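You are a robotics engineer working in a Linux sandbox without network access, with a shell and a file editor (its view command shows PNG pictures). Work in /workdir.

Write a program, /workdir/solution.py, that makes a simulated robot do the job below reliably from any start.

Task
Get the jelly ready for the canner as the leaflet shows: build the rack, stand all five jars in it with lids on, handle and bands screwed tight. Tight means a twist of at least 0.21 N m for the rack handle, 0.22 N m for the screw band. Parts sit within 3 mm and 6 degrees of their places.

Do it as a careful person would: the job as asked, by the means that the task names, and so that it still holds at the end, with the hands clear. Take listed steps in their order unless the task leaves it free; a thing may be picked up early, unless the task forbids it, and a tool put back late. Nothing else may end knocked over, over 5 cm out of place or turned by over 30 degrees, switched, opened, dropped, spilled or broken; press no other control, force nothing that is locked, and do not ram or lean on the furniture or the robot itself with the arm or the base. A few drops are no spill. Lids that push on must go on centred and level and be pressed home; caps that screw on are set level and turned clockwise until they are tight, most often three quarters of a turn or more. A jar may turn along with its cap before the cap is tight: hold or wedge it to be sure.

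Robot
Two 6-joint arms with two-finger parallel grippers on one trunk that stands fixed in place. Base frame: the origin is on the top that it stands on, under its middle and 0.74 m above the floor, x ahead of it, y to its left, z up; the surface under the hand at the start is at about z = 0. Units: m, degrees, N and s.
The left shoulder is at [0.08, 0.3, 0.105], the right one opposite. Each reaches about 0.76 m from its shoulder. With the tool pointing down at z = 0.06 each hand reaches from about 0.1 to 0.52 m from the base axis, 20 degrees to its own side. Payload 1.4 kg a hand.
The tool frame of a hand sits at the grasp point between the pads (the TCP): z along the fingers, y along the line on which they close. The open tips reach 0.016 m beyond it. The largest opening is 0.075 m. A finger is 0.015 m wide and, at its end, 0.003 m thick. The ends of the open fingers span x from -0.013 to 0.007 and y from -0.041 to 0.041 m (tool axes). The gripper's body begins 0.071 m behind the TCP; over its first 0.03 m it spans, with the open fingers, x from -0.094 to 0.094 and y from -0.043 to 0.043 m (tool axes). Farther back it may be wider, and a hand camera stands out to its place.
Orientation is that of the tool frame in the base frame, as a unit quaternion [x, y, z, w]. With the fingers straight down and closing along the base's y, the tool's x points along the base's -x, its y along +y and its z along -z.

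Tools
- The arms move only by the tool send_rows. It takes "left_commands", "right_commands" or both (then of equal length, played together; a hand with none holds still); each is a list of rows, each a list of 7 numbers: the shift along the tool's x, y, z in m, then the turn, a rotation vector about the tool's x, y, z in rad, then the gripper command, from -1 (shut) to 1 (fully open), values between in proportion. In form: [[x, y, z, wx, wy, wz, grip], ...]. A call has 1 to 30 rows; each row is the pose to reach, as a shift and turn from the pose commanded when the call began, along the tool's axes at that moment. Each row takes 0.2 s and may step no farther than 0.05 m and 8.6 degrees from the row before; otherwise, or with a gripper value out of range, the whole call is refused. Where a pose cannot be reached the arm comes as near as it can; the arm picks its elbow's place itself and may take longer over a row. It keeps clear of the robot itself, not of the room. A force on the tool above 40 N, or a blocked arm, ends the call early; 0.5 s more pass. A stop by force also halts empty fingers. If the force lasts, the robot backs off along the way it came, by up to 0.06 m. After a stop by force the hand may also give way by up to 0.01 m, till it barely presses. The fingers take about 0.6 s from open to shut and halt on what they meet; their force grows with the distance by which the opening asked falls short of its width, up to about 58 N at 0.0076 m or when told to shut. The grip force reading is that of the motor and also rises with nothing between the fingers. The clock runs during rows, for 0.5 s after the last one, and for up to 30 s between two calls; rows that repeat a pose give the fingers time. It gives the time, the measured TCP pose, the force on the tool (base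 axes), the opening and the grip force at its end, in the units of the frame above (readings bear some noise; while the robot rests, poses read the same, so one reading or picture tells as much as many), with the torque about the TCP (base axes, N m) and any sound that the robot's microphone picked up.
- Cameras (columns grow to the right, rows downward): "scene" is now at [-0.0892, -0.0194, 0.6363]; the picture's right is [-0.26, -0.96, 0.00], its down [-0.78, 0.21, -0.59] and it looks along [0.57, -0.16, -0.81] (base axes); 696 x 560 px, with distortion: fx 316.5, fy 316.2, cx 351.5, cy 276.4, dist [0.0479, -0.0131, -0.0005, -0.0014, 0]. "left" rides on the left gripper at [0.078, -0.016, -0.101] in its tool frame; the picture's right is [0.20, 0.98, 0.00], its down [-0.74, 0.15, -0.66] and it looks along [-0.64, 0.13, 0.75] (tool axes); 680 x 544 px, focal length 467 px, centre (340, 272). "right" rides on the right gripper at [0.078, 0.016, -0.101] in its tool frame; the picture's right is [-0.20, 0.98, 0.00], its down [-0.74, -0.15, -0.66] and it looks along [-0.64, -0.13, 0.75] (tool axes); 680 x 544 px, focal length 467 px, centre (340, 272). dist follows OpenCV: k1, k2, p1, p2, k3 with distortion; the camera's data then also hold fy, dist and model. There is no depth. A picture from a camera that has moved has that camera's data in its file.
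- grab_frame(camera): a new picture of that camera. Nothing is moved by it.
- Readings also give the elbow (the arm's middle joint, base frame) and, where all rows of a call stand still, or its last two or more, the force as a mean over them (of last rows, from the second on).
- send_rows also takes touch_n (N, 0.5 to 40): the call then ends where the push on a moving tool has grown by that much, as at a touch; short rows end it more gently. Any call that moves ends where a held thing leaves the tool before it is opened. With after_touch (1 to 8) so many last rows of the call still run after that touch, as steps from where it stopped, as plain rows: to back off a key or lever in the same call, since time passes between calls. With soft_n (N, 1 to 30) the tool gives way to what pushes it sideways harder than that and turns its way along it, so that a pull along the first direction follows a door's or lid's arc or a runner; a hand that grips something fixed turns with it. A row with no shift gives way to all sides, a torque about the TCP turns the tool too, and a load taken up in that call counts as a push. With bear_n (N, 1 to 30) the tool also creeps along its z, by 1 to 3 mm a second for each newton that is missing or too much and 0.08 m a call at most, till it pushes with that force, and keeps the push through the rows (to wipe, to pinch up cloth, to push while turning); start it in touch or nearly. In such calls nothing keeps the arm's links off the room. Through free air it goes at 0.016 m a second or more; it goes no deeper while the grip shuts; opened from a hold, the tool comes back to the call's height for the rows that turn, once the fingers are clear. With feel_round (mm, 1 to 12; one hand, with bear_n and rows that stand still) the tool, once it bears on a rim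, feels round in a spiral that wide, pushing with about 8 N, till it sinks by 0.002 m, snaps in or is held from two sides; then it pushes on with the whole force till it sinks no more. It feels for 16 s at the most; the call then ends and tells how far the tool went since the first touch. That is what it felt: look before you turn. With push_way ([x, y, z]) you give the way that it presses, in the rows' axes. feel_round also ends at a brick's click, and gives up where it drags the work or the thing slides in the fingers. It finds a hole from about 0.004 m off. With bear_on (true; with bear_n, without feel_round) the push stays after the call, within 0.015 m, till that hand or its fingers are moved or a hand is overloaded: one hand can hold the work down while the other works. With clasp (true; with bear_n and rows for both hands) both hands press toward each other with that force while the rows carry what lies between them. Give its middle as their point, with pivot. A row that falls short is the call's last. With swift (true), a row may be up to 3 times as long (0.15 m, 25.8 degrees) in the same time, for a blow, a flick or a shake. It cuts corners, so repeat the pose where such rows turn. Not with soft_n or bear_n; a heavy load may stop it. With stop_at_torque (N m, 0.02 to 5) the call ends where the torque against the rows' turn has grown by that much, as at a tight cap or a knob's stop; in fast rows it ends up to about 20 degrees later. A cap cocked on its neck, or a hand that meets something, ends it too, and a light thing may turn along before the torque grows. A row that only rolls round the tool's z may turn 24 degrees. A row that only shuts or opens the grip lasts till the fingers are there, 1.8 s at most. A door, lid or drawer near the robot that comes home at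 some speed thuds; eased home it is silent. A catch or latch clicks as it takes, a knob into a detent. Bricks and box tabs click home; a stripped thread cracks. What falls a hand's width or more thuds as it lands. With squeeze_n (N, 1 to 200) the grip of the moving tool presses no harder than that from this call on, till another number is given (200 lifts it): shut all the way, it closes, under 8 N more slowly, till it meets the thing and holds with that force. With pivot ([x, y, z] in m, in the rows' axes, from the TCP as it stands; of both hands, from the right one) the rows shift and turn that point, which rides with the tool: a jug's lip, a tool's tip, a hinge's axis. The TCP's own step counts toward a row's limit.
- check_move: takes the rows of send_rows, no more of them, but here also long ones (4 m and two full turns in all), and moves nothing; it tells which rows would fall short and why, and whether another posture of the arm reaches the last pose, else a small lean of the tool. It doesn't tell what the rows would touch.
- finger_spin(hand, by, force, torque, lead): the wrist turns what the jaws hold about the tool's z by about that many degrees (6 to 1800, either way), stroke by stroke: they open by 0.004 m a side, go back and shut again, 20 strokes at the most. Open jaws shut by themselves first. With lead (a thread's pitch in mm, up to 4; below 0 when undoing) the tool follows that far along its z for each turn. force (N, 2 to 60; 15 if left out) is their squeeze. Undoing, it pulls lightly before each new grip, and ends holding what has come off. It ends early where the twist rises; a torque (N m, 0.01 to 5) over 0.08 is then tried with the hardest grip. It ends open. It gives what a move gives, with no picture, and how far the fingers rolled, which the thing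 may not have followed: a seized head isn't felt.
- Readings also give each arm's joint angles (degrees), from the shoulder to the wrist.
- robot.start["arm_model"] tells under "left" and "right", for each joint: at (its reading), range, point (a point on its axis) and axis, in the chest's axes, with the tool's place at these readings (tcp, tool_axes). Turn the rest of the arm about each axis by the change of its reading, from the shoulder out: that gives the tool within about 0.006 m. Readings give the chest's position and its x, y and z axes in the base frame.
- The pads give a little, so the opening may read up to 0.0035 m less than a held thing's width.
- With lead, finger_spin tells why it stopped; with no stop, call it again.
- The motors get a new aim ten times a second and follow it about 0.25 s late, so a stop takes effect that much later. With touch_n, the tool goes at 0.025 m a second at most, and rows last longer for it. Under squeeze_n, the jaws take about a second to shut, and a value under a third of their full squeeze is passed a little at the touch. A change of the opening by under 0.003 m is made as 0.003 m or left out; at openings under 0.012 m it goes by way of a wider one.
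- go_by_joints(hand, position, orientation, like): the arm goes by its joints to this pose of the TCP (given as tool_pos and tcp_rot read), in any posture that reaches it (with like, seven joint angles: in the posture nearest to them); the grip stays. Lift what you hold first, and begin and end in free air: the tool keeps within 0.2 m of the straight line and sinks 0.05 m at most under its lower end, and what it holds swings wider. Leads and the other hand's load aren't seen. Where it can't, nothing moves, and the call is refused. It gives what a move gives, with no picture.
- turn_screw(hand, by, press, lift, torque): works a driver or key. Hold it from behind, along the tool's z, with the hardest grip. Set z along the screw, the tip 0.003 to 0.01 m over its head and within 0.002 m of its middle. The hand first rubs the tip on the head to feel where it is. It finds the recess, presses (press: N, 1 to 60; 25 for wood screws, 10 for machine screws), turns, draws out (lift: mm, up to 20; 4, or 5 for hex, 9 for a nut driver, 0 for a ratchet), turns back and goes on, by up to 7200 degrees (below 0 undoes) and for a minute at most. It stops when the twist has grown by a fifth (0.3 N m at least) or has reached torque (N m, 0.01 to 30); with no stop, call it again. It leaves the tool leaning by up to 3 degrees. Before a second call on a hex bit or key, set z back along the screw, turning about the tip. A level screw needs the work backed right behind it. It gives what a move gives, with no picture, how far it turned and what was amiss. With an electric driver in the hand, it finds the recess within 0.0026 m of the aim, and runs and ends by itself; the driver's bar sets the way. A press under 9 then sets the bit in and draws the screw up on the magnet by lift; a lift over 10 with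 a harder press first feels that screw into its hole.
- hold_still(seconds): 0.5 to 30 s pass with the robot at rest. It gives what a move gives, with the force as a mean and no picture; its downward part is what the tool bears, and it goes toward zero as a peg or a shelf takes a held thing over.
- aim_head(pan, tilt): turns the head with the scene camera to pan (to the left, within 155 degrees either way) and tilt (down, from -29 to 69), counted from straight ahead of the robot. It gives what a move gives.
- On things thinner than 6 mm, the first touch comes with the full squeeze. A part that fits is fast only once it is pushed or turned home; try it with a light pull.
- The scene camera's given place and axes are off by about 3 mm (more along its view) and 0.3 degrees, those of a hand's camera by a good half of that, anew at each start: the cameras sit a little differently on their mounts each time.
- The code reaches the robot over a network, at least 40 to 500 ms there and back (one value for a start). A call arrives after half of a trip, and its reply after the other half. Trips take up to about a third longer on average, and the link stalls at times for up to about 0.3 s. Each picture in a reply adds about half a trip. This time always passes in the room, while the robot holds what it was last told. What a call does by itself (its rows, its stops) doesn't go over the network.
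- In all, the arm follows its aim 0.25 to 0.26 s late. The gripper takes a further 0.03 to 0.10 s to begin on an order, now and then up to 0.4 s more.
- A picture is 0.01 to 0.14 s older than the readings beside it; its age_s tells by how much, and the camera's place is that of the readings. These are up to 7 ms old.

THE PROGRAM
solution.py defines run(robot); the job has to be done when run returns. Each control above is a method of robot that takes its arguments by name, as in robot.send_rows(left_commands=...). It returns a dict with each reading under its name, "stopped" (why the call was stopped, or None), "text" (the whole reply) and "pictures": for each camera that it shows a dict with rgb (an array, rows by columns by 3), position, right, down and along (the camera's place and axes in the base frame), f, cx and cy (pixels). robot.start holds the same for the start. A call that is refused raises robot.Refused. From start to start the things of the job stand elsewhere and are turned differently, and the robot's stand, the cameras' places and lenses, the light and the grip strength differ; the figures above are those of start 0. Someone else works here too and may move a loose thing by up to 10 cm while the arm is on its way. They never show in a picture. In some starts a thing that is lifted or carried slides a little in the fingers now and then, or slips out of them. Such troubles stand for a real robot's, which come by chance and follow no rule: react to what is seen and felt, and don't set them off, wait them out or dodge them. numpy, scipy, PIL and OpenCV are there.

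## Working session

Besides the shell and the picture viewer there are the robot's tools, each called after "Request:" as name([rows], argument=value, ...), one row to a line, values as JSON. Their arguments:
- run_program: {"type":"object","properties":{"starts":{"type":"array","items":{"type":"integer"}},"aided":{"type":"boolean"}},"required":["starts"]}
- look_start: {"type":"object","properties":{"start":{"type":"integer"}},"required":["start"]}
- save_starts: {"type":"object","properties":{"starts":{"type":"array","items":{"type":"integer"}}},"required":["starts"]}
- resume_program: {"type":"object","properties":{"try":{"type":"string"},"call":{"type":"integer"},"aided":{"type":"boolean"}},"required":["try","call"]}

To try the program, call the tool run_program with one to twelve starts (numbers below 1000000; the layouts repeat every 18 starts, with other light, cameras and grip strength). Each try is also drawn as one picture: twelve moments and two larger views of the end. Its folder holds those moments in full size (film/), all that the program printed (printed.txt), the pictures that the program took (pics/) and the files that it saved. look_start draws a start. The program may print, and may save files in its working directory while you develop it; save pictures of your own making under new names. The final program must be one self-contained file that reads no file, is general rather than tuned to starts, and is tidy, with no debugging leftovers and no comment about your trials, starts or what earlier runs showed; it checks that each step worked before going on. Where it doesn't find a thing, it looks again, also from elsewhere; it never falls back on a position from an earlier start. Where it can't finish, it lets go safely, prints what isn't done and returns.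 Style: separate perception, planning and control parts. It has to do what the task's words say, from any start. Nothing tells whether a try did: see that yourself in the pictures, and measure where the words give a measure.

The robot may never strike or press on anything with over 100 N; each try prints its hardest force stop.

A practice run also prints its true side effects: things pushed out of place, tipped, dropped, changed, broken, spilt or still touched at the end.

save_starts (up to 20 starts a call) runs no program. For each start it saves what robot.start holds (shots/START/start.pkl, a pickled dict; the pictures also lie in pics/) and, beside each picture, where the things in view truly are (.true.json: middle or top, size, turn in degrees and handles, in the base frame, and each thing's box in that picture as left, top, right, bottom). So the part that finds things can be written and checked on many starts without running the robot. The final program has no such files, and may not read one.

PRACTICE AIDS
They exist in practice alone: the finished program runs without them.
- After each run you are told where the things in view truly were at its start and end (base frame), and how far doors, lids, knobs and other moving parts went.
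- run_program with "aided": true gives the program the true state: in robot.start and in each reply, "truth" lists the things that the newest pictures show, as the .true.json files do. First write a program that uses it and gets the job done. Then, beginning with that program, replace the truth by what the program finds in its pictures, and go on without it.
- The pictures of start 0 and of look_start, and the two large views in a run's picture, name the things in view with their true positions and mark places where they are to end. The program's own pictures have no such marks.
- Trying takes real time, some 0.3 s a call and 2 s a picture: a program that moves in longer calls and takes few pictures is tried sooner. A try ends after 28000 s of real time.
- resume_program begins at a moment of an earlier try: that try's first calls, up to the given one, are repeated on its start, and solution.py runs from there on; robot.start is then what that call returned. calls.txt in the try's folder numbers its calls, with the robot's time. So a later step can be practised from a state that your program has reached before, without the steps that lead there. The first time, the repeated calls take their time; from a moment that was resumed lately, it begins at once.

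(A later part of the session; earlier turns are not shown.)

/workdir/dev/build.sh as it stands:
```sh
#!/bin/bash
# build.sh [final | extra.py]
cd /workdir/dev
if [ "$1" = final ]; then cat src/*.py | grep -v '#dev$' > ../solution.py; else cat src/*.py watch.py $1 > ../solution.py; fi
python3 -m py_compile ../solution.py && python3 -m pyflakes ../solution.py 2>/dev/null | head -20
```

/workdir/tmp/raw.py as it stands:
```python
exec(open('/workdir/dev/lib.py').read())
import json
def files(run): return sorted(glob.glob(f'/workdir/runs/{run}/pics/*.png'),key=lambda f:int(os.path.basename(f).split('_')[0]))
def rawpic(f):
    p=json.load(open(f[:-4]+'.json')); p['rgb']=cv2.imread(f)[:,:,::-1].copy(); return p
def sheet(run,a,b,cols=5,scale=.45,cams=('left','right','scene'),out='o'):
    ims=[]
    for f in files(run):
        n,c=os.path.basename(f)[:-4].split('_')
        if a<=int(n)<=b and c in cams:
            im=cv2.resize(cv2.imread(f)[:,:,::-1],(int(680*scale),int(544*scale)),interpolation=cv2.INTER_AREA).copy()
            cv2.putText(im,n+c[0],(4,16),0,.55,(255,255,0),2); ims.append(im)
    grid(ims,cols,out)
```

```bash
cd /workdir; cat tmp/s5.py; cat tmp/ends.py; ls runs | tail -30; sed -n 115,195p dev/src/41_hand.py; sed -n 215,240p dev/src/25_world.py
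```

```text
exec(open('/workdir/tmp/s3.py').read().split("if __name__")[0])
out=[]
for r,f,T in cases(sys.argv[1:]):
    w=World(); v=hv(f)
    if not w.find_furniture(v): continue
    last=cv2.imread(sorted(glob.glob(f'/workdir/runs/{r}/film/*.png'))[-1])[:,:,::-1]
    s=400/560; a=cv2.resize(v.rgb,None,fx=s,fy=s,interpolation=cv2.INTER_AREA); res=[]
    for y in (0.13,-0.13):
        c=(v.project(apply(w.leaflet,np.array([0.05,y,0.085])))*s).round().astype(int); h=14
        t=a[max(c[1]-h,0):c[1]+h,c[0]-h:c[0]+h]; m=cv2.matchTemplate(np.ascontiguousarray(last),t,cv2.TM_CCOEFF_NORMED); _,sc,_,loc=cv2.minMaxLoc(m)
        d=np.array(loc)+(h,min(h,c[1]))-(c-v.centre*s+(319.5,199.5)); res.append((np.linalg.norm(d)/s/v.focal*850,sc))
    out.append('%s %s'%(r[:3]+':'+r[9:],' '.join('%.0f(%.2f)'%x for x in res)))
print(' | '.join(out))
exec(open('/workdir/tmp/raw.py').read())
ims=[]
for run in sorted(glob.glob('/workdir/runs/%s_*'%sys.argv[1])):
    f=sorted(glob.glob(run+'/film/*.png'))[-1]; im=cv2.imread(f)[:,:,::-1]
    im=cv2.resize(im[10:270,130:530],None,fx=1.25,fy=1.25,interpolation=cv2.INTER_CUBIC).copy(); cv2.putText(im,run[-3:],(4,20),0,.7,(255,255,0),2); ims.append(im)
grid(ims,3,'o')
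049_start164
049_start165
049_start166
049_start167
049_start168
049_start169
050_start170
050_start171
050_start172
050_start173
050_start174
050_start175
050_start176
050_start177
050_start178
050_start179
050_start180
050_start181
051_start182
051_start183
051_start184
051_start185
051_start186
051_start187
051_start188
051_start189
051_start190
051_start191
051_start192
051_start193
                better = stance(self.model, part.kind, grip, Spot(seen, empty=False), inverse(seen) @ tool, room)[1]
                tool = tool if better is None else better
            self.go(backed(tool, backs[min(count + 1, len(backs) - 1)]))
        try:
            self.seize(part, grip, tool)
        except Setback:
            part.misses += 1
            if part.misses % 3 == 0:
                self.world.lose(part)
            raise
        self.world.take(part)

    def lift(self):
        """Raises the cargo from where it stood or lay, and clear of the stud or the rings if that was in the rack."""
        if (aside := self.world.out_from_leaflet(hull_points(self.cargo.kind, self.carried))).any():
            self.move(shifted(self.tool, aside + 0.004 * UP), 0.008)
        tool = lifted(self.carried, self.tool)
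        if self.world.in_rack(self.carried[:3, 3]):
            lowest = hull_points(self.cargo.kind, self.carried)[:, 2].min()
            tool = backed(self.tool, 0, max(self.cargo.kind.entry + HOVER - lowest, 0.01))
        if self.model.joints(tool, -0.02) is None:
            self.rise_to(apply(tool, self.foot)[2])
        else:
            self.move(tool, 0.008)

    def rise_to(self, height):
        self.move(self.model.tool(self.landing(self.q, self.foot, height)), 0.006)

    def see_cargo(self):
        """Looks how the cargo sits in the fingers. Returns the view with the cargo masked, or None if that's hidden."""
        view = self.look()
        if not self.holds(self.grip):
            raise Setback(f'the {self.cargo.kind.name} has slipped')
        hide_nearer(view, [part for part in self.world.racked() if part.kind is HANDLE], self.carried[:3, 3])
        if (held := locate_in_hand(view, self.tool, self.cargo, self.grip)) is None:
            return None
        self.cargo.frame = held
        hide_part(view, Part(self.cargo.kind, self.carried))
        return view

    def over(self, frame, height):
        """The tool's pose from which the shoulder alone would lower the cargo by this height into that pose."""
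        q = self.model.joints(frame @ inverse(self.cargo.frame), 0)
        if q is None:
            raise Setback(f'the place for the {self.cargo.kind.name} is out of reach')
        return self.model.tool(self.landing(q, self.foot, frame[2, 3] + height))

    def facing(self, spot, room):
        """The pose that the cargo is to take at a spot: that way round which suits the arm."""
        tool = stance(self.model, self.cargo.kind, self.grip, spot, inverse(self.cargo.frame), room)[1]
        if tool is None:
            raise Setback(f'no room to put the {self.cargo.kind.name} down')
        return tool @ self.cargo.frame

    def let_go(self, far=0.035):
        self.cargo, self.load = None, 0.0
        self.press(0)
        self.open(self.grip.opening)
        self.retreat(far)

    def set_down(self, spot):
        """Brings the cargo to a resting spot and lowers it till it stands."""
        kind, frame = self.cargo.kind, self.facing(spot, Room(self.world.columns()))
        self.go(self.over(frame, 0.025))
        self.see_cargo()
        self.move(self.over(frame, HOVER))
        self.lower(self.foot, frame[2, 3] - 0.008)
        note('set down', at=self.carried, truth=(kind, frame))  #dev
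        self.world.loose.append(Part(kind, shifted(frame, -spot.above * UP), sure=not spot.above))
        self.let_go(APPROACH)

    def drag(self, lid, tool, shift):
        """Sets the fingertips on a lid that lies flat, and draws it along. It may lag behind."""
        self.opening, lid.doubtful = DRAG_OPENING, True
        self.go(backed(tool, APPROACH))
        self.move(backed(tool, 0, 0.012), 0.01)
        touch = self.lower(FINGERTIP, self.world.ground(lid.middle))
        note('on lid', tip=1e3 * apply(self.tool, FINGERTIP), force=self.force, truth=(LID, lid.frame))  #dev
        if touch > lid.middle[2] + 0.01:
            raise Setback("the fingertips don't get down to the lid")
        start, way = self.tool, shift - max(touch - self.world.ground(lid.middle + shift) - 0.005, 0) * UP
        """The cells of an overview where a loose part may lie."""
        zone = self.zone(0.24).view(np.uint8)
        behind_leaflet = apply(self.leaflet, np.vstack([LEAFLET_CORNERS[1:3], LEAFLET_CORNERS[[3, 0]] * (2, 1.3, 0)]))
        strips = [corners + MAT_CORNERS * (0.2, 0, 0) + (0.03, 0, 0) for corners, _, _ in self.beside_mats()]
        for corners in [behind_leaflet] + strips:
            cells = (corners - Overview.GRID[0, 0])[:, 1::-1] / Overview.CELL
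            cv2.fillConvexPoly(zone, cells.round().astype(np.int32), 0)
        return zone

    def hide_leaflet(self, view):
        view.hide(apply(self.leaflet, LEAFLET_CORNERS + np.outer((0.04, 0.008, -0.008, -0.04), (0, 1, 0))), 1)

    def out_from_leaflet(self, points):
        """The sideways shift that gets points from under the leaflet's edge."""
        x, y, _ = apply(inverse(self.leaflet), points).T
        under = (LEAFLET_CORNERS[0, 1] + 0.015 - np.abs(y[x > 0.02])).max(initial=0)
        return min(under, 0.05) * np.sign(y.mean()) * self.leaflet[:3, 1]

    def update(self, view):
        """Checks the loose parts against a picture and adds missing ones."""
        overview, zone = Overview(view), self.open_zone()
        hide_stands(view)
        for part in self.racked():
            view.hide(hull_points(part.kind, part.frame), 2)
        for kind in (SEALED_JAR, JAR, BAND, HANDLE, DIVIDER, LID, SPACER):
            if kind is DIVIDER:
```

```bash
cd /workdir; dev/build.sh final; python3 dev/lint.py; awk 'length>120' solution.py; grep -n "#dev\|truth\|open(" solution.py | head; wc solution.py; rm -rf dev/src_052; cp -r dev/src dev/src_052; cp solution.py dev/final_052.py
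```

```text
unused globals []
unused local outline {'_eye'}
long lines []
2446:    def open(self, width):
2600:            self.open(grip.width + 0.008)
2677:        self.open(self.grip.opening)
2760:            self.open(self.grip.width + 0.004)
2761:            self.open(self.grip.opening)
2863:        self.open(grip.width + TURNING_PLAY)
2884:        self.open(self.grip.width + TURNING_PLAY)
3192:                hand.open(min(hand.width + 0.02, FULL_OPENING))
  3305  20214 167456 solution.py
```

Request:
run_program(starts=[194,195,196,197,198,199,200,201,202,203,204,205])

```text
start 194: the program ran to its end; ended at 3264 s after 1584 calls; force stops 0; side effects: none; picture: runs/052_start194/film.png
truly, at the start (base frame, m): canning rack plate middle [0.353, -0.119, 0.026], turned 178.0 degrees; rack spacer middle [0.398, -0.267, 0.013], turned -32.0 degrees; jar divider middle [0.406, -0.425, 0.015], turned -90.0 degrees; small jelly jar middle [0.526, 0.253, 0.036], turned 93.0 degrees; flat jar lid middle [0.397, 0.077, 0.019], turned -90.0 degrees; small jelly jar middle [0.489, 0.167, 0.039], turned -60.0 degrees; flat jar lid middle [0.322, 0.253, 0.019], turned -90.0 degrees; small jelly jar middle [0.485, 0.061, 0.039], turned -144.0 degrees; flat jar lid middle [0.322, 0.165, 0.019], turned -90.0 degrees; small jelly jar middle [0.383, 0.242, 0.039], turned -92.0 degrees; flat jar lid middle [0.322, 0.077, 0.019], turned -90.0 degrees; small jelly jar middle [0.397, 0.165, 0.039], turned -90.0 degrees; flat jar lid middle [0.247, 0.253, 0.019], turned -90.0 degrees; rack handle middle [0.486, -0.537, 0.064], turned -90.0 degrees; screw band middle [0.087, 0.143, 0.007], turned 47.0 degrees; screw band middle [0.2, 0.1, 0.013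], turned -127.0 degrees
truly, at the end (base frame, m): canning rack plate middle [0.352, -0.119, 0.026], turned 174.0 degrees; rack spacer middle [0.352, -0.119, 0.019], turned -16.0 degrees; jar divider middle [0.357, -0.115, 0.039], turned -43.0 degrees; small jelly jar middle [0.345, -0.187, 0.037], turned 167.0 degrees; flat jar lid middle [0.346, -0.186, 0.067], turned 153.0 degrees; small jelly jar middle [0.413, -0.148, 0.037], turned 156.0 degrees; flat jar lid middle [0.287, -0.133, 0.067], turned 69.0 degrees; small jelly jar middle [0.286, -0.134, 0.037], turned 173.0 degrees; flat jar lid middle [0.32, -0.063, 0.067], turned -55.0 degrees; small jelly jar middle [0.319, -0.063, 0.037], turned 13.0 degrees; flat jar lid middle [0.397, -0.072, 0.067], turned 69.0 degrees; small jelly jar middle [0.397, -0.071, 0.037], turned -22.0 degrees; flat jar lid middle [0.412, -0.148, 0.067], turned 90.0 degrees; rack handle middle [0.352, -0.119, 0.102], turned -50.0 degrees; screw band middle [0.286, -0.134, 0.064], turned 93.0 degrees; screw band middle [0.413, -0.148, 0.064], turned -21.0 degrees
Setback: the left arm finds no free way.
Setback: the jar is not where it was.
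Setback: the right arm was stopped: stopped in row 13 (right hand): the held thing left the tool; the commanded pose is now the measured one.
Setback: the lid is not where it was.
Setback: the lid doesn't go into its place.
Setback: the right arm was stopped: stopped in row 4 (right hand): the held thing left the tool; the commanded pose is now the measured one.
Setback: the right arm was stopped: stopped in row 6 (right hand): the held thing left the tool; the commanded pose is now the measured one.
The rack is built and all five jars are sealed.

start 195: the program ran to its end; ended at 2335 s after 1376 calls; force stops 0; side effects: none; picture: runs/052_start195/film.png
truly, at the start (base frame, m): canning rack plate middle [0.322, 0.055, 0.026], turned -107.0 degrees; rack spacer middle [0.496, 0.069, 0.013], turned -45.0 degrees; jar divider middle [0.406, -0.225, 0.015], turned -90.0 degrees; small jelly jar middle [0.493, 0.461, 0.039], turned -79.0 degrees; flat jar lid middle [0.399, 0.279, 0.019], turned -90.0 degrees; small jelly jar middle [0.492, 0.356, 0.039], turned -69.0 degrees; flat jar lid middle [0.324, 0.454, 0.019], turned -90.0 degrees; small jelly jar middle [0.474, 0.279, 0.039], turned -90.0 degrees; flat jar lid middle [0.324, 0.366, 0.019], turned -90.0 degrees; small jelly jar middle [0.399, 0.455, 0.039], turned -90.0 degrees; flat jar lid middle [0.324, 0.278, 0.019], turned -90.0 degrees; small jelly jar middle [0.399, 0.367, 0.039], turned -90.0 degrees; flat jar lid middle [0.249, 0.454, 0.019], turned -90.0 degrees; rack handle middle [0.486, -0.337, 0.064], turned -90.0 degrees; screw band middle [0.202, 0.374, 0.013], turned -79.0 degrees; screw band middle [0.216, 0.236, 0.012], turned -133.0 degrees
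truly, at the end (base frame, m): canning rack plate middle [0.328, 0.061, 0.026], turned -116.0 degrees; jar divider middle [0.333, 0.065, 0.039], turned -44.0 degrees; small jelly jar middle [0.297, 0.12, 0.037], turned -155.0 degrees; flat jar lid middle [0.263, 0.05, 0.067], turned 101.0 degrees; small jelly jar middle [0.318, -0.005, 0.037], turned 156.0 degrees; flat jar lid middle [0.387, 0.03, 0.067], turned -147.0 degrees; small jelly jar middle [0.387, 0.03, 0.037], turned 143.0 degrees; flat jar lid middle [0.374, 0.108, 0.067], turned -167.0 degrees; small jelly jar middle [0.263, 0.051, 0.037], turned 158.0 degrees; flat jar lid middle [0.319, -0.006, 0.067], turned 129.0 degrees; small jelly jar middle [0.375, 0.108, 0.037], turned -142.0 degrees; flat jar lid middle [0.298, 0.121, 0.067], turned 3.0 degrees; rack handle middle [0.328, 0.061, 0.102], turned -37.0 degrees; screw band middle [0.263, 0.05, 0.064], turned -59.0 degrees; screw band middle [0.375, 0.108, 0.064], turned 120.0 degrees; screw band middle [0.387, 0.03, 0.064], turned 43.0 degrees
Setback: the spacer lies otherwise than it seemed to.
Setback: the handle has swivelled in the fingers.
The rack is built and all five jars are sealed.

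start 196: the program ran to its end; ended at 1994 s after 1198 calls; force stops 0; side effects: none; picture: runs/052_start196/film.png
truly, at the start (base frame, m): canning rack plate middle [0.35, 0.17, 0.026], turned -90.0 degrees; rack spacer middle [0.301, 0.026, 0.013], turned -109.0 degrees; jar divider middle [0.406, -0.125, 0.015], turned -90.0 degrees; small jelly jar middle [0.472, 0.553, 0.039], turned -90.0 degrees; flat jar lid middle [0.397, 0.377, 0.019], turned -90.0 degrees; small jelly jar middle [0.472, 0.465, 0.039], turned -90.0 degrees; flat jar lid middle [0.322, 0.553, 0.019], turned -90.0 degrees; small jelly jar middle [0.499, 0.087, 0.031], turned 178.0 degrees; flat jar lid middle [0.322, 0.465, 0.019], turned -90.0 degrees; small jelly jar middle [0.397, 0.553, 0.039], turned -90.0 degrees; flat jar lid middle [0.322, 0.377, 0.019], turned -90.0 degrees; small jelly jar middle [0.397, 0.465, 0.039], turned -90.0 degrees; flat jar lid middle [0.247, 0.553, 0.019], turned -90.0 degrees; rack handle middle [0.357, -0.264, 0.016], turned -64.0 degrees; screw band middle [0.132, 0.484, 0.007], turned 119.0 degrees; screw band middle [0.237, 0.418, 0.015], turned 106.0 degrees
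truly, at the end (base frame, m): canning rack plate middle [0.35, 0.173, 0.026], turned -91.0 degrees; rack spacer middle [0.35, 0.173, 0.019], turned -89.0 degrees; jar divider middle [0.356, 0.173, 0.039], turned -91.0 degrees; small jelly jar middle [0.295, 0.212, 0.037], turned -155.0 degrees; flat jar lid middle [0.418, 0.172, 0.067], turned -159.0 degrees; small jelly jar middle [0.295, 0.135, 0.037], turned -109.0 degrees; flat jar lid middle [0.295, 0.135, 0.067], turned -157.0 degrees; small jelly jar middle [0.371, 0.236, 0.037], turned -17.0 degrees; flat jar lid middle [0.368, 0.111, 0.067], turned 145.0 degrees; small jelly jar middle [0.417, 0.172, 0.037], turned -19.0 degrees; flat jar lid middle [0.371, 0.235, 0.067], turned -151.0 degrees; small jelly jar middle [0.368, 0.111, 0.037], turned 98.0 degrees; flat jar lid middle [0.296, 0.212, 0.067], turned 16.0 degrees; rack handle middle [0.35, 0.173, 0.102], turned -81.0 degrees; screw band middle [0.368, 0.111, 0.064], turned -141.0 degrees; screw band middle [0.371, 0.236, 0.064], turned 29.0 degrees
The rack is built and all five jars are sealed.

start 197: the program ran to its end; ended at 2873 s after 1496 calls; force stops 0; side effects: none; picture: runs/052_start197/film.png
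truly, at the start (base frame, m): canning rack plate middle [0.35, -0.13, 0.026], turned -90.0 degrees; rack spacer middle [0.496, -0.211, 0.013], turned -93.0 degrees; jar divider middle [0.391, -0.404, 0.015], turned -49.0 degrees; small jelly jar middle [0.472, 0.253, 0.039], turned -90.0 degrees; flat jar lid middle [0.397, 0.077, 0.019], turned -90.0 degrees; small jelly jar middle [0.472, 0.165, 0.039], turned -90.0 degrees; flat jar lid middle [0.322, 0.253, 0.019], turned -90.0 degrees; small jelly jar middle [0.472, 0.077, 0.039], turned -90.0 degrees; flat jar lid middle [0.322, 0.165, 0.019], turned -90.0 degrees; small jelly jar middle [0.397, 0.253, 0.039], turned -90.0 degrees; flat jar lid middle [0.322, 0.077, 0.019], turned -90.0 degrees; small jelly jar middle [0.397, 0.165, 0.039], turned -90.0 degrees; flat jar lid middle [0.247, 0.253, 0.019], turned -90.0 degrees; rack handle middle [0.637, -0.484, 0.013], turned -65.0 degrees; screw band middle [0.191, 0.169, 0.011], turned -36.0 degrees; screw band middle [0.222, 0.026, 0.012], turned 133.0 degrees
truly, at the end (base frame, m): canning rack plate middle [0.348, -0.13, 0.026], turned -90.0 degrees; rack spacer middle [0.348, -0.13, 0.019], turned -64.0 degrees; jar divider middle [0.35, -0.124, 0.039], turned -18.0 degrees; small jelly jar middle [0.414, -0.13, 0.037], turned 77.0 degrees; flat jar lid middle [0.37, -0.191, 0.067], turned -130.0 degrees; small jelly jar middle [0.369, -0.066, 0.037], turned 174.0 degrees; flat jar lid middle [0.413, -0.13, 0.067], turned 101.0 degrees; small jelly jar middle [0.37, -0.191, 0.037], turned -73.0 degrees; flat jar lid middle [0.296, -0.091, 0.067], turned 18.0 degrees; small jelly jar middle [0.296, -0.091, 0.037], turned 118.0 degrees; flat jar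 lid middle [0.369, -0.066, 0.067], turned -156.0 degrees; small jelly jar middle [0.294, -0.171, 0.037], turned -137.0 degrees; flat jar lid middle [0.294, -0.172, 0.067], turned -141.0 degrees; rack handle middle [0.348, -0.13, 0.102], turned -80.0 degrees; screw band middle [0.296, -0.091, 0.064], turned 35.0 degrees; screw band middle [0.414, -0.13, 0.064], turned -128.0 degrees
Setback: the right arm was stopped: stopped in row 1 (right hand): the held thing left the tool; the commanded pose is now the measured one.
Setback: the jar is not where it was.
Setback: the right arm was stopped: stopped in row 5 (right hand): the held thing left the tool; the commanded pose is now the measured one.
Setback: the right arm was stopped: stopped in row 5 (right hand): the held thing left the tool; the commanded pose is now the measured one.
The rack is built and all five jars are sealed.

start 198: the program ran to its end; ended at 2269 s after 1196 calls; force stops 0; side effects: none; picture: runs/052_start198/film.png
truly, at the start (base frame, m): canning rack plate middle [0.323, -0.193, 0.026], turned 8.0 degrees; rack spacer middle [0.484, -0.102, 0.013], turned -142.0 degrees; jar divider middle [0.406, -0.475, 0.015], turned -90.0 degrees; small jelly jar middle [0.472, 0.203, 0.039], turned -90.0 degrees; flat jar lid middle [0.397, 0.027, 0.019], turned -90.0 degrees; small jelly jar middle [0.472, 0.115, 0.039], turned -90.0 degrees; flat jar lid middle [0.322, 0.203, 0.019], turned -90.0 degrees; small jelly jar middle [0.495, 0.01, 0.039], turned 158.0 degrees; flat jar lid middle [0.322, 0.115, 0.019], turned -90.0 degrees; small jelly jar middle [0.397, 0.203, 0.039], turned -90.0 degrees; flat jar lid middle [0.322, 0.027, 0.019], turned -90.0 degrees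; small jelly jar middle [0.397, 0.115, 0.039], turned -90.0 degrees; flat jar lid middle [0.247, 0.203, 0.019], turned -90.0 degrees; screw band middle [0.141, 0.092, 0.007], turned 70.0 degrees; screw band middle [0.147, 0.004, 0.007], turned -56.0 degrees; screw band middle [0.254, -0.546, 0.015], turned 3.0 degrees
truly, at the end (base frame, m): canning rack plate middle [0.311, -0.172, 0.026], turned -5.0 degrees; jar divider middle [0.317, -0.171, 0.039], turned -77.0 degrees; small jelly jar middle [0.375, -0.155, 0.037], turned 61.0 degrees; flat jar lid middle [0.375, -0.156, 0.067], turned 168.0 degrees; small jelly jar middle [0.347, -0.23, 0.037], turned -78.0 degrees; flat jar lid middle [0.346, -0.23, 0.067], turned -108.0 degrees; small jelly jar middle [0.316, -0.106, 0.037], turned -174.0 degrees; flat jar lid middle [0.25, -0.147, 0.067], turned 132.0 degrees; small jelly jar middle [0.25, -0.146, 0.037], turned -143.0 degrees; flat jar lid middle [0.317, -0.106, 0.067], turned -109.0 degrees; small jelly jar middle [0.267, -0.223, 0.037], turned -147.0 degrees; flat jar lid middle [0.266, -0.222, 0.067], turned 176.0 degrees; rack handle middle [0.311, -0.172, 0.102], turned -91.0 degrees; screw band middle [0.375, -0.155, 0.064], turned -144.0 degrees; screw band middle [0.267, -0.223, 0.064], turned -7.0 degrees; screw band middle [0.316, -0.106, 0.064], turned 67.0 degrees
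Setback: the jar is not where it was.
The rack is built and all five jars are sealed.

start 199: the program ran to its end; ended at 2578 s after 1336 calls; force stops 0; side effects: none; picture: runs/052_start199/film.png
truly, at the start (base frame, m): canning rack plate middle [0.372, 0.178, 0.026], turned -161.0 degrees; rack spacer middle [0.378, 0.031, 0.009], turned -1.0 degrees; jar divider middle [0.406, -0.125, 0.015], turned -90.0 degrees; small jelly jar middle [0.505, 0.567, 0.039], turned 130.0 degrees; flat jar lid middle [0.397, 0.377, 0.019], turned -90.0 degrees; small jelly jar middle [0.486, 0.477, 0.039], turned 59.0 degrees; flat jar lid middle [0.322, 0.553, 0.019], turned -90.0 degrees; small jelly jar middle [0.472, 0.377, 0.039], turned -90.0 degrees; flat jar lid middle [0.322, 0.465, 0.019], turned -90.0 degrees; small jelly jar middle [0.397, 0.553, 0.039], turned -90.0 degrees; flat jar lid middle [0.322, 0.377, 0.019], turned -90.0 degrees; small jelly jar middle [0.397, 0.465, 0.039], turned -90.0 degrees; flat jar lid middle [0.247, 0.553, 0.019], turned -90.0 degrees; rack handle middle [0.433, -0.268, 0.016], turned -108.0 degrees; screw band middle [0.25, 0.431, 0.015], turned 164.0 degrees; screw band middle [0.254, 0.352, 0.015], turned -176.0 degrees
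truly, at the end (base frame, m): canning rack plate middle [0.382, 0.196, 0.026], turned -176.0 degrees; jar divider middle [0.389, 0.194, 0.039], turned -105.0 degrees; small jelly jar middle [0.445, 0.18, 0.037], turned 2.0 degrees; flat jar lid middle [0.386, 0.129, 0.067], turned 142.0 degrees; small jelly jar middle [0.341, 0.248, 0.037], turned -178.0 degrees; flat jar lid middle [0.319, 0.171, 0.067], turned 76.0 degrees; small jelly jar middle [0.418, 0.253, 0.037], turned -102.0 degrees; flat jar lid middle [0.418, 0.253, 0.067], turned -139.0 degrees; small jelly jar middle [0.319, 0.172, 0.037], turned 133.0 degrees; flat jar lid middle [0.446, 0.18, 0.067], turned 170.0 degrees; small jelly jar middle [0.385, 0.129, 0.037], turned 95.0 degrees; flat jar lid middle [0.341, 0.249, 0.067], turned -34.0 degrees; rack handle middle [0.382, 0.196, 0.102], turned -71.0 degrees; screw band middle [0.418, 0.253, 0.064], turned 99.0 degrees; screw band middle [0.319, 0.172, 0.064], turned -139.0 degrees; screw band middle [0.445, 0.18, 0.064], turned -133.0 degrees
Setback: the band is not where it was.
Setback: the left arm was stopped: stopped in row 5 (left hand): the held thing left the tool; the commanded pose is now the measured one.
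The rack is built and all five jars are sealed.

start 200: the program ran to its end; ended at 2291 s after 1254 calls; force stops 0; side effects: none; picture: runs/052_start200/film.png
truly, at the start (base frame, m): canning rack plate middle [0.345, -0.128, 0.026], turned -2.0 degrees; rack spacer middle [0.394, -0.289, 0.021], turned 89.0 degrees; jar divider middle [0.396, -0.416, 0.015], turned -90.0 degrees; small jelly jar middle [0.472, 0.253, 0.039], turned -90.0 degrees; flat jar lid middle [0.397, 0.077, 0.019], turned -90.0 degrees; small jelly jar middle [0.472, 0.165, 0.039], turned -90.0 degrees; flat jar lid middle [0.322, 0.253, 0.019], turned -90.0 degrees; small jelly jar middle [0.472, 0.077, 0.039], turned -90.0 degrees; flat jar lid middle [0.322, 0.165, 0.019], turned -90.0 degrees; small jelly jar middle [0.397, 0.253, 0.039], turned -90.0 degrees; flat jar lid middle [0.322, 0.077, 0.019], turned -90.0 degrees; small jelly jar middle [0.397, 0.165, 0.039], turned -90.0 degrees; flat jar lid middle [0.247, 0.253, 0.019], turned -90.0 degrees; rack handle middle [0.476, -0.528, 0.064], turned -90.0 degrees; screw band middle [0.199, 0.17, 0.012], turned 175.0 degrees; screw band middle [0.15, 0.085, 0.007], turned -103.0 degrees
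truly, at the end (base frame, m): canning rack plate middle [0.347, -0.128, 0.026], turned -2.0 degrees; rack spacer middle [0.347, -0.128, 0.019], turned 117.0 degrees; jar divider middle [0.347, -0.121, 0.039], turned -2.0 degrees; small jelly jar middle [0.409, -0.111, 0.037], turned 19.0 degrees; flat jar lid middle [0.383, -0.184, 0.067], turned -137.0 degrees; small jelly jar middle [0.382, -0.184, 0.037], turned 99.0 degrees; flat jar lid middle [0.41, -0.111, 0.067], turned 66.0 degrees; small jelly jar middle [0.305, -0.18, 0.037], turned -124.0 degrees; flat jar lid middle [0.286, -0.106, 0.067], turned 61.0 degrees; small jelly jar middle [0.286, -0.105, 0.037], turned 131.0 degrees; flat jar lid middle [0.35, -0.062, 0.067], turned -56.0 degrees; small jelly jar middle [0.349, -0.062, 0.037], turned 126.0 degrees; flat jar lid middle [0.305, -0.181, 0.067], turned 170.0 degrees; rack handle middle [0.347, -0.128, 0.102], turned -47.0 degrees; screw band middle [0.305, -0.18, 0.064], turned 10.0 degrees; screw band middle [0.409, -0.111, 0.064], turned -19.0 degrees
The rack is built and all five jars are sealed.

start 201: the program ran to its end; ended at 2784 s after 1427 calls; force stops 0; side effects: none; picture: runs/052_start201/film.png
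truly, at the start (base frame, m): canning rack plate middle [0.369, 0.19, 0.026], turned -97.0 degrees; rack spacer middle [0.398, 0.04, 0.009], turned 7.0 degrees; jar divider middle [0.406, -0.125, 0.015], turned -90.0 degrees; small jelly jar middle [0.504, 0.559, 0.039], turned 153.0 degrees; flat jar lid middle [0.397, 0.377, 0.019], turned -90.0 degrees; small jelly jar middle [0.491, 0.462, 0.039], turned 77.0 degrees; flat jar lid middle [0.322, 0.553, 0.019], turned -90.0 degrees; small jelly jar middle [0.472, 0.377, 0.039], turned -90.0 degrees; flat jar lid middle [0.322, 0.465, 0.019], turned -90.0 degrees; small jelly jar middle [0.397, 0.553, 0.039], turned -90.0 degrees; flat jar lid middle [0.322, 0.377, 0.019], turned -90.0 degrees; small jelly jar middle [0.397, 0.465, 0.039], turned -90.0 degrees; flat jar lid middle [0.247, 0.553, 0.019], turned -90.0 degrees; rack handle middle [0.486, -0.237, 0.064], turned -90.0 degrees; screw band middle [0.047, 0.472, 0.007], turned 93.0 degrees; screw band middle [0.173, 0.366, 0.007], turned 87.0 degrees
truly, at the end (base frame, m): canning rack plate middle [0.374, 0.203, 0.026], turned -106.0 degrees; rack spacer middle [0.374, 0.204, 0.019], turned -109.0 degrees; jar divider middle [0.377, 0.209, 0.039], turned -34.0 degrees; small jelly jar middle [0.509, 0.233, 0.026], turned 18.0 degrees; flat jar lid middle [0.376, 0.14, 0.067], turned 124.0 degrees; small jelly jar middle [0.312, 0.183, 0.037], turned 25.0 degrees; flat jar lid middle [0.312, 0.182, 0.067], turned 157.0 degrees; small jelly jar middle [0.375, 0.139, 0.037], turned 157.0 degrees; flat jar lid middle [0.412, 0.26, 0.067], turned -160.0 degrees; small jelly jar middle [0.335, 0.256, 0.037], turned 9.0 degrees; flat jar lid middle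 [0.335, 0.256, 0.067], turned -129.0 degrees; small jelly jar middle [0.412, 0.259, 0.037], turned 137.0 degrees; flat jar lid middle [0.247, 0.553, 0.019], turned -90.0 degrees; rack handle middle [0.374, 0.203, 0.102], turned -50.0 degrees; screw band middle [0.335, 0.256, 0.064], turned -112.0 degrees; screw band middle [0.312, 0.183, 0.064], turned -136.0 degrees
Setback: the spacer lies otherwise than it seemed to.
Setback: the left arm was stopped: stopped in row 5 (left hand): the held thing left the tool; the commanded pose is now the measured one.
Setback: the divider doesn't sit well.
Setback: the left arm was stopped: stopped in row 4 (left hand): the held thing left the tool; the commanded pose is now the measured one.
Setback: the left arm was stopped: stopped in row 9 (left hand): the held thing left the tool; the commanded pose is now the measured one.
Setback: no jar is within reach.
Setback: no jar is within reach.
Setback: no jar is within reach.
Setback: no jar is within reach.
Setback: no jar is within reach.
Setback: no jar is within reach.
Setback: the jar is not where it was.
Setback: the jar is not where it was.
Setback: the jar is not where it was.
Setback: no jar is within reach.
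Setback: the jar is not where it was.
Not done: 1 jar(s) not in the rack; 1 lid(s) not in the rack; 1 band(s) not in the rack.

start 202: the program ran to its end; ended at 3167 s after 1620 calls; force stops 0; side effects: none; picture: runs/052_start202/film.png
truly, at the start (base frame, m): canning rack plate middle [0.356, -0.132, 0.026], turned -90.0 degrees; rack spacer middle [0.498, -0.215, 0.013], turned -44.0 degrees; jar divider middle [0.406, -0.425, 0.015], turned -90.0 degrees; small jelly jar middle [0.497, 0.236, 0.039], turned 167.0 degrees; flat jar lid middle [0.404, 0.059, 0.019], turned -88.0 degrees; small jelly jar middle [0.494, 0.114, 0.039], turned -90.0 degrees; flat jar lid middle [0.324, 0.232, 0.019], turned -88.0 degrees; small jelly jar middle [0.487, 0.036, 0.039], turned 109.0 degrees; flat jar lid middle [0.326, 0.144, 0.019], turned -88.0 degrees; small jelly jar middle [0.399, 0.235, 0.039], turned -88.0 degrees; flat jar lid middle [0.329, 0.056, 0.019], turned -88.0 degrees; small jelly jar middle [0.417, 0.132, 0.039], turned 177.0 degrees; flat jar lid middle [0.249, 0.23, 0.019], turned -88.0 degrees; screw band middle [0.094, 0.027, 0.007], turned -166.0 degrees; screw band middle [0.064, 0.156, 0.007], turned 142.0 degrees; screw band middle [0.254, -0.302, 0.015], turned -34.0 degrees
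truly, at the end (base frame, m): canning rack plate middle [0.351, -0.115, 0.026], turned -103.0 degrees; rack spacer middle [0.351, -0.115, 0.019], turned -35.0 degrees; jar divider middle [0.354, -0.11, 0.039], turned -32.0 degrees; small jelly jar middle [0.386, -0.06, 0.037], turned -95.0 degrees; flat jar lid middle [0.288, -0.139, 0.067], turned -134.0 degrees; small jelly jar middle [0.415, -0.132, 0.037], turned 61.0 degrees; small jelly jar middle [0.356, -0.181, 0.037], turned 115.0 degrees; flat jar lid middle [0.309, -0.064, 0.067], turned -129.0 degrees; small jelly jar middle [0.309, -0.063, 0.037], turned 156.0 degrees; flat jar lid middle [0.386, -0.061, 0.067], turned 127.0 degrees; small jelly jar middle [0.288, -0.139, 0.037], turned 157.0 degrees; flat jar lid middle [0.357, -0.181, 0.067], turned -143.0 degrees; rack handle middle [0.351, -0.115, 0.102], turned -158.0 degrees; screw band middle [0.356, -0.181, 0.064], turned 18.0 degrees; screw band middle [0.386, -0.06, 0.064], turned -66.0 degrees; screw band middle [0.309, -0.063, 0.064], turned -58.0 degrees
Setback: the spacer lies otherwise than it seemed to.
Setback: the handle is not where it was.
Setback: the lid doesn't sit well.
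Setback: the lid or its place doesn't show.
Setback: the lid has swivelled in the fingers.
Setback: the lid is not where it was.
Setback: the lid or its place doesn't show.
The rack is built and all five jars are sealed.

start 203: the program ran to its end; ended at 1938 s after 1208 calls; force stops 0; side effects: none; picture: runs/052_start203/film.png
truly, at the start (base frame, m): canning rack plate middle [0.358, 0.164, 0.026], turned -84.0 degrees; rack spacer middle [0.502, 0.064, 0.013], turned 107.0 degrees; jar divider middle [0.406, -0.125, 0.015], turned -90.0 degrees; small jelly jar middle [0.509, 0.556, 0.039], turned -12.0 degrees; flat jar lid middle [0.397, 0.377, 0.019], turned -90.0 degrees; small jelly jar middle [0.486, 0.449, 0.039], turned -169.0 degrees; flat jar lid middle [0.322, 0.553, 0.019], turned -90.0 degrees; small jelly jar middle [0.493, 0.348, 0.039], turned -43.0 degrees; flat jar lid middle [0.322, 0.465, 0.019], turned -90.0 degrees; small jelly jar middle [0.397, 0.553, 0.039], turned -90.0 degrees; flat jar lid middle [0.322, 0.377, 0.019], turned -90.0 degrees; small jelly jar middle [0.389, 0.438, 0.039], turned 179.0 degrees; flat jar lid middle [0.247, 0.553, 0.019], turned -90.0 degrees; rack handle middle [0.335, -0.258, 0.016], turned -133.0 degrees; screw band middle [0.061, 0.549, 0.007], turned 25.0 degrees; screw band middle [0.238, 0.333, 0.015], turned 34.0 degrees
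truly, at the end (base frame, m): canning rack plate middle [0.356, 0.167, 0.026], turned -88.0 degrees; jar divider middle [0.363, 0.168, 0.039], turned -90.0 degrees; small jelly jar middle [0.303, 0.208, 0.037], turned -91.0 degrees; flat jar lid middle [0.379, 0.106, 0.067], turned 161.0 degrees; small jelly jar middle [0.378, 0.232, 0.037], turned -46.0 degrees; flat jar lid middle [0.423, 0.169, 0.067], turned -62.0 degrees; small jelly jar middle [0.422, 0.169, 0.037], turned -119.0 degrees; flat jar lid middle [0.377, 0.232, 0.067], turned -159.0 degrees; small jelly jar middle [0.302, 0.13, 0.037], turned -157.0 degrees; flat jar lid middle [0.302, 0.129, 0.067], turned 100.0 degrees; small jelly jar middle [0.378, 0.105, 0.037], turned 129.0 degrees; flat jar lid middle [0.304, 0.207, 0.067], turned 25.0 degrees; rack handle middle [0.356, 0.167, 0.102], turned -36.0 degrees; screw band middle [0.422, 0.169, 0.064], turned 178.0 degrees; screw band middle [0.378, 0.232, 0.064], turned -21.0 degrees; screw band middle [0.378, 0.105, 0.064], turned -164.0 degrees
Setback: the spacer lies otherwise than it seemed to.
The rack is built and all five jars are sealed.

start 204: the program ran to its end; ended at 3964 s after 1799 calls; force stops 0; side effects: none; picture: runs/052_start204/film.png
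truly, at the start (base frame, m): canning rack plate middle [0.385, -0.144, 0.026], turned 3.0 degrees; rack spacer middle [0.365, -0.265, 0.009], turned 2.0 degrees; jar divider middle [0.406, -0.425, 0.015], turned -90.0 degrees; small jelly jar middle [0.506, 0.262, 0.039], turned -103.0 degrees; flat jar lid middle [0.397, 0.077, 0.019], turned -90.0 degrees; small jelly jar middle [0.523, 0.179, 0.036], turned 20.0 degrees; flat jar lid middle [0.322, 0.253, 0.019], turned -90.0 degrees; small jelly jar middle [0.484, 0.038, 0.039], turned -143.0 degrees; flat jar lid middle [0.322, 0.165, 0.019], turned -90.0 degrees; small jelly jar middle [0.388, 0.252, 0.039], turned -164.0 degrees; flat jar lid middle [0.322, 0.077, 0.019], turned -90.0 degrees; small jelly jar middle [0.435, 0.145, 0.039], turned -89.0 degrees; flat jar lid middle [0.247, 0.253, 0.019], turned -90.0 degrees; rack handle middle [0.474, -0.557, 0.021], turned 179.0 degrees; screw band middle [0.256, 0.087, 0.015], turned -7.0 degrees; screw band middle [0.137, 0.122, 0.007], turned 86.0 degrees
truly, at the end (base frame, m): canning rack plate middle [0.377, -0.118, 0.026], turned -11.0 degrees; rack spacer middle [0.377, -0.118, 0.019], turned -81.0 degrees; jar divider middle [0.384, -0.116, 0.039], turned -83.0 degrees; small jelly jar middle [0.444, -0.109, 0.037], turned 152.0 degrees; flat jar lid middle [0.33, -0.163, 0.067], turned -125.0 degrees; small jelly jar middle [0.406, -0.176, 0.037], turned 141.0 degrees; flat jar lid middle [0.444, -0.11, 0.067], turned 107.0 degrees; small jelly jar middle [0.321, -0.086, 0.037], turned 46.0 degrees; flat jar lid middle [0.321, -0.086, 0.067], turned -70.0 degrees; small jelly jar middle [0.389, -0.053, 0.037], turned -67.0 degrees; flat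 jar lid middle [0.39, -0.054, 0.067], turned -169.0 degrees; small jelly jar middle [0.33, -0.162, 0.037], turned -119.0 degrees; flat jar lid middle [0.405, -0.176, 0.067], turned 162.0 degrees; rack handle middle [0.377, -0.118, 0.102], turned 154.0 degrees; screw band middle [0.444, -0.109, 0.064], turned 125.0 degrees; screw band middle [0.389, -0.053, 0.064], turned 29.0 degrees
Setback: the left arm finds no free way.
Setback: the right arm was stopped: stopped in row 8 (right hand): the held thing left the tool; the commanded pose is now the measured one.
Setback: the hand doesn't get to the band.
Setback: the hand doesn't get to the band.
Setback: the hand doesn't get to the band.
Setback: the hand doesn't get to the band.
Setback: the hand doesn't get to the band.
Setback: the hand doesn't get to the band.
Setback: the hand doesn't get to the band.
Setback: the right arm was stopped: stopped in row 5 (right hand): the held thing left the tool; the commanded pose is now the measured one.
Setback: the band lies otherwise than it seemed to.
The rack is built and all five jars are sealed.

start 205: the program ran to its end; ended at 2205 s after 1374 calls; force stops 0; side effects: none; picture: runs/052_start205/film.png
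truly, at the start (base frame, m): canning rack plate middle [0.303, -0.18, 0.026], turned 105.0 degrees; rack spacer middle [0.5, -0.215, 0.013], turned -22.0 degrees; jar divider middle [0.406, -0.475, 0.015], turned -90.0 degrees; small jelly jar middle [0.472, 0.203, 0.039], turned -90.0 degrees; flat jar lid middle [0.397, 0.027, 0.019], turned -90.0 degrees; small jelly jar middle [0.524, 0.118, 0.036], turned -106.0 degrees; flat jar lid middle [0.322, 0.203, 0.019], turned -90.0 degrees; small jelly jar middle [0.484, -0.074, 0.031], turned 70.0 degrees; flat jar lid middle [0.322, 0.115, 0.019], turned -90.0 degrees; small jelly jar middle [0.397, 0.203, 0.039], turned -90.0 degrees; flat jar lid middle [0.322, 0.027, 0.019], turned -90.0 degrees; small jelly jar middle [0.397, 0.115, 0.039], turned -90.0 degrees; flat jar lid middle [0.247, 0.203, 0.019], turned -90.0 degrees; screw band middle [0.149, 0.153, 0.007], turned -24.0 degrees; screw band middle [0.205, 0.024, 0.013], turned -78.0 degrees; screw band middle [0.145, -0.412, 0.007], turned 9.0 degrees
truly, at the end (base frame, m): canning rack plate middle [0.299, -0.173, 0.026], turned 101.0 degrees; rack spacer middle [0.299, -0.173, 0.019], turned -2.0 degrees; jar divider middle [0.304, -0.168, 0.039], turned -43.0 degrees; small jelly jar middle [0.361, -0.2, 0.037], turned 111.0 degrees; flat jar lid middle [0.268, -0.114, 0.067], turned -101.0 degrees; small jelly jar middle [0.347, -0.124, 0.037], turned 140.0 degrees; small jelly jar middle [0.291, -0.237, 0.037], turned 153.0 degrees; flat jar lid middle [0.292, -0.237, 0.067], turned -40.0 degrees; small jelly jar middle [0.269, -0.113, 0.037], turned 23.0 degrees; flat jar lid middle [0.347, -0.125, 0.067], turned -161.0 degrees; small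 jelly jar middle [0.234, -0.183, 0.037], turned -165.0 degrees; flat jar lid middle [0.234, -0.184, 0.067], turned 174.0 degrees; rack handle middle [0.299, -0.173, 0.102], turned -52.0 degrees; screw band middle [0.234, -0.183, 0.064], turned 12.0 degrees; screw band middle [0.269, -0.113, 0.064], turned -174.0 degrees; screw band middle [0.291, -0.237, 0.064], turned -145.0 degrees
Setback: the sealed jar doesn't go into its place.
The rack is built and all five jars are sealed.
```

```bash
cd /workdir; cmp solution.py dev/final_052.py && echo same; python3 tmp/ends.py 052; python3 tmp/s5.py 052
```

```text
same
052:194 15(0.96) 17(0.98) | 052:195 16(0.95) 18(0.98) | 052:196 12(0.99) 12(0.99) | 052:197 16(0.96) 13(0.95) | 052:198 13(0.94) 14(0.97) | 052:199 14(0.95) 11(0.96) | 052:200 14(0.96) 16(0.97) | 052:201 13(0.96) 15(0.95) | 052:202 15(0.97) 17(0.99) | 052:203 15(0.97) 15(0.99) | 052:204 15(0.95) 12(0.95) | 052:205 13(0.95) 14(0.95)
```

View /workdir/tmp/o.png

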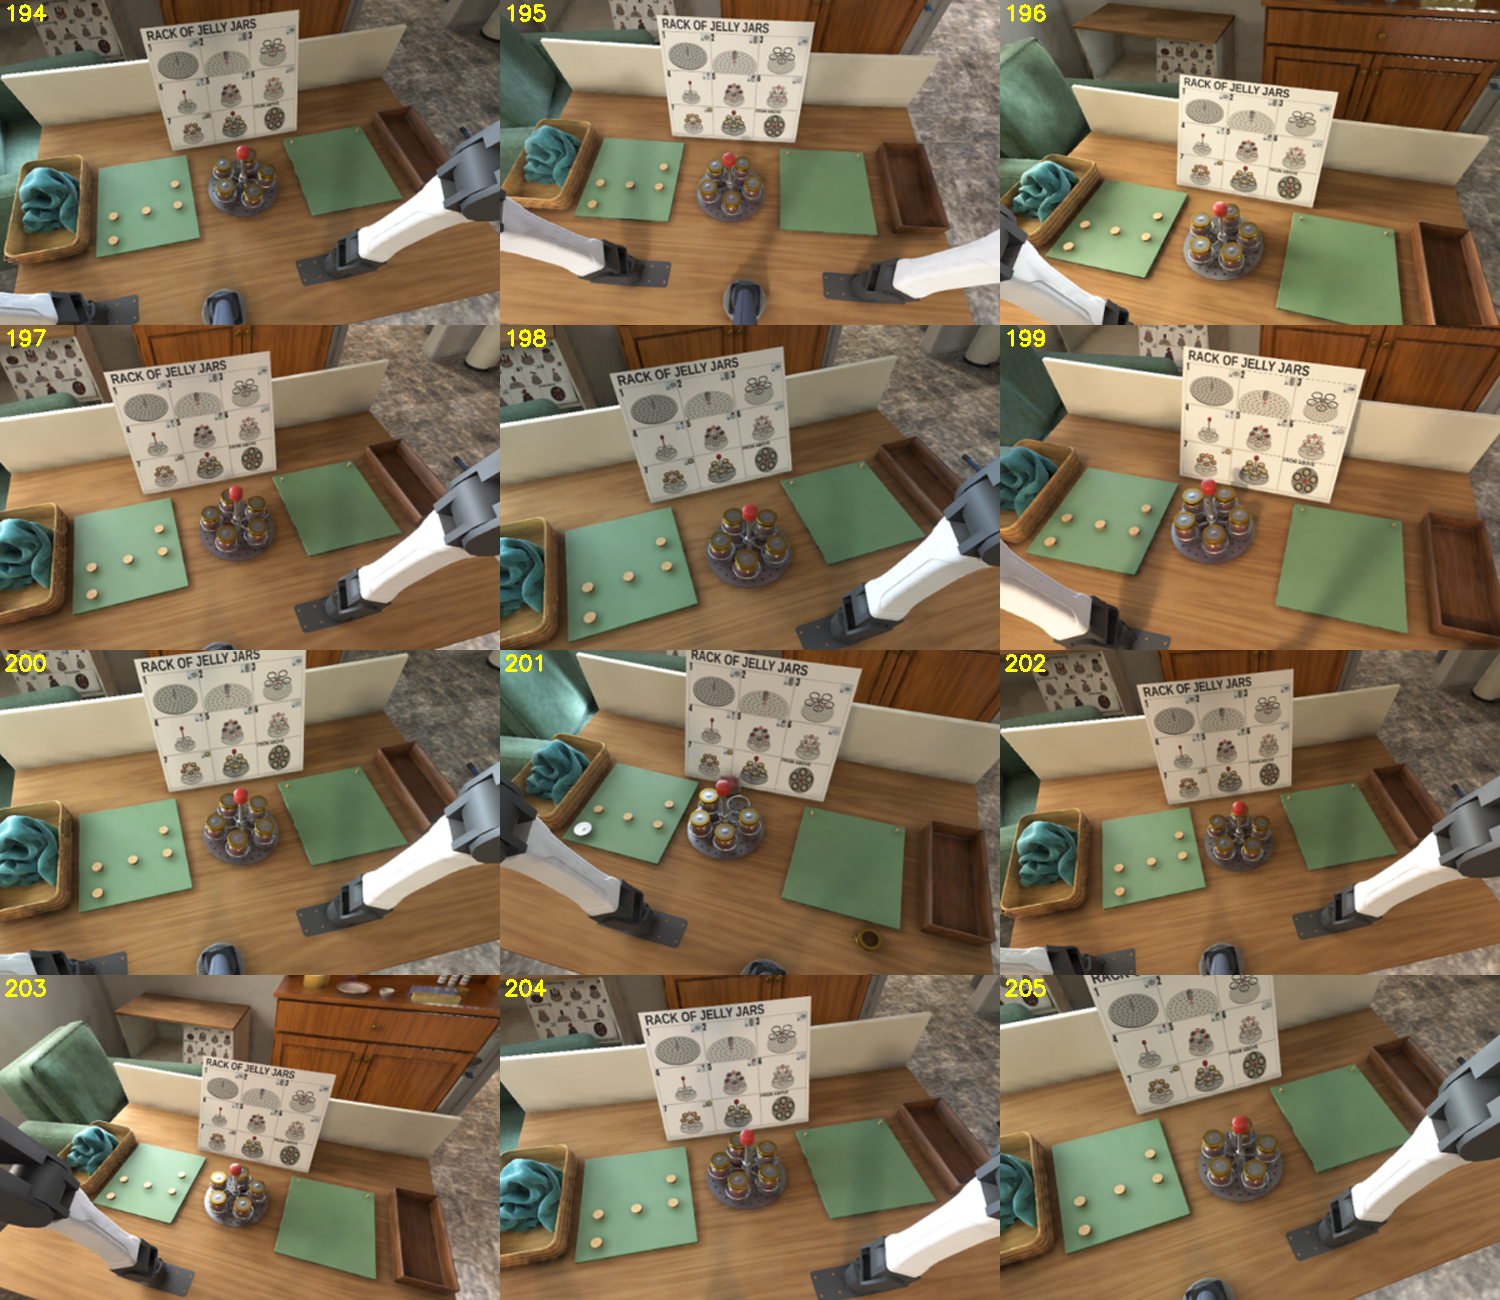

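```bash
cd /workdir; cat tmp/raw.py; ls runs/052_start201; ls runs/052_start201/pics | wc -l; grep -n -i "left the tool\|thud\|sound" runs/052_start201/calls.txt | head -20; head -5 runs/052_start201/calls.txt
```

```text
exec(open('/workdir/dev/lib.py').read())
import json
def files(run): return sorted(glob.glob(f'/workdir/runs/{run}/pics/*.png'),key=lambda f:int(os.path.basename(f).split('_')[0]))
def rawpic(f):
    p=json.load(open(f[:-4]+'.json')); p['rgb']=cv2.imread(f)[:,:,::-1].copy(); return p
def sheet(run,a,b,cols=5,scale=.45,cams=('left','right','scene'),out='o'):
    ims=[]
    for f in files(run):
        n,c=os.path.basename(f)[:-4].split('_')
        if a<=int(n)<=b and c in cams:
            im=cv2.resize(cv2.imread(f)[:,:,::-1],(int(680*scale),int(544*scale)),interpolation=cv2.INTER_AREA).copy()
            cv2.putText(im,n+c[0],(4,16),0,.55,(255,255,0),2); ims.append(im)
    grid(ims,cols,out)
calls.txt
film
film.png
pics
printed.txt
solution.py
702
1 3.4 s send_rows
2 5.8 s send_rows
3 10.9 s send_rows
4 15.7 s send_rows
5 15.8 s grab_frame
```

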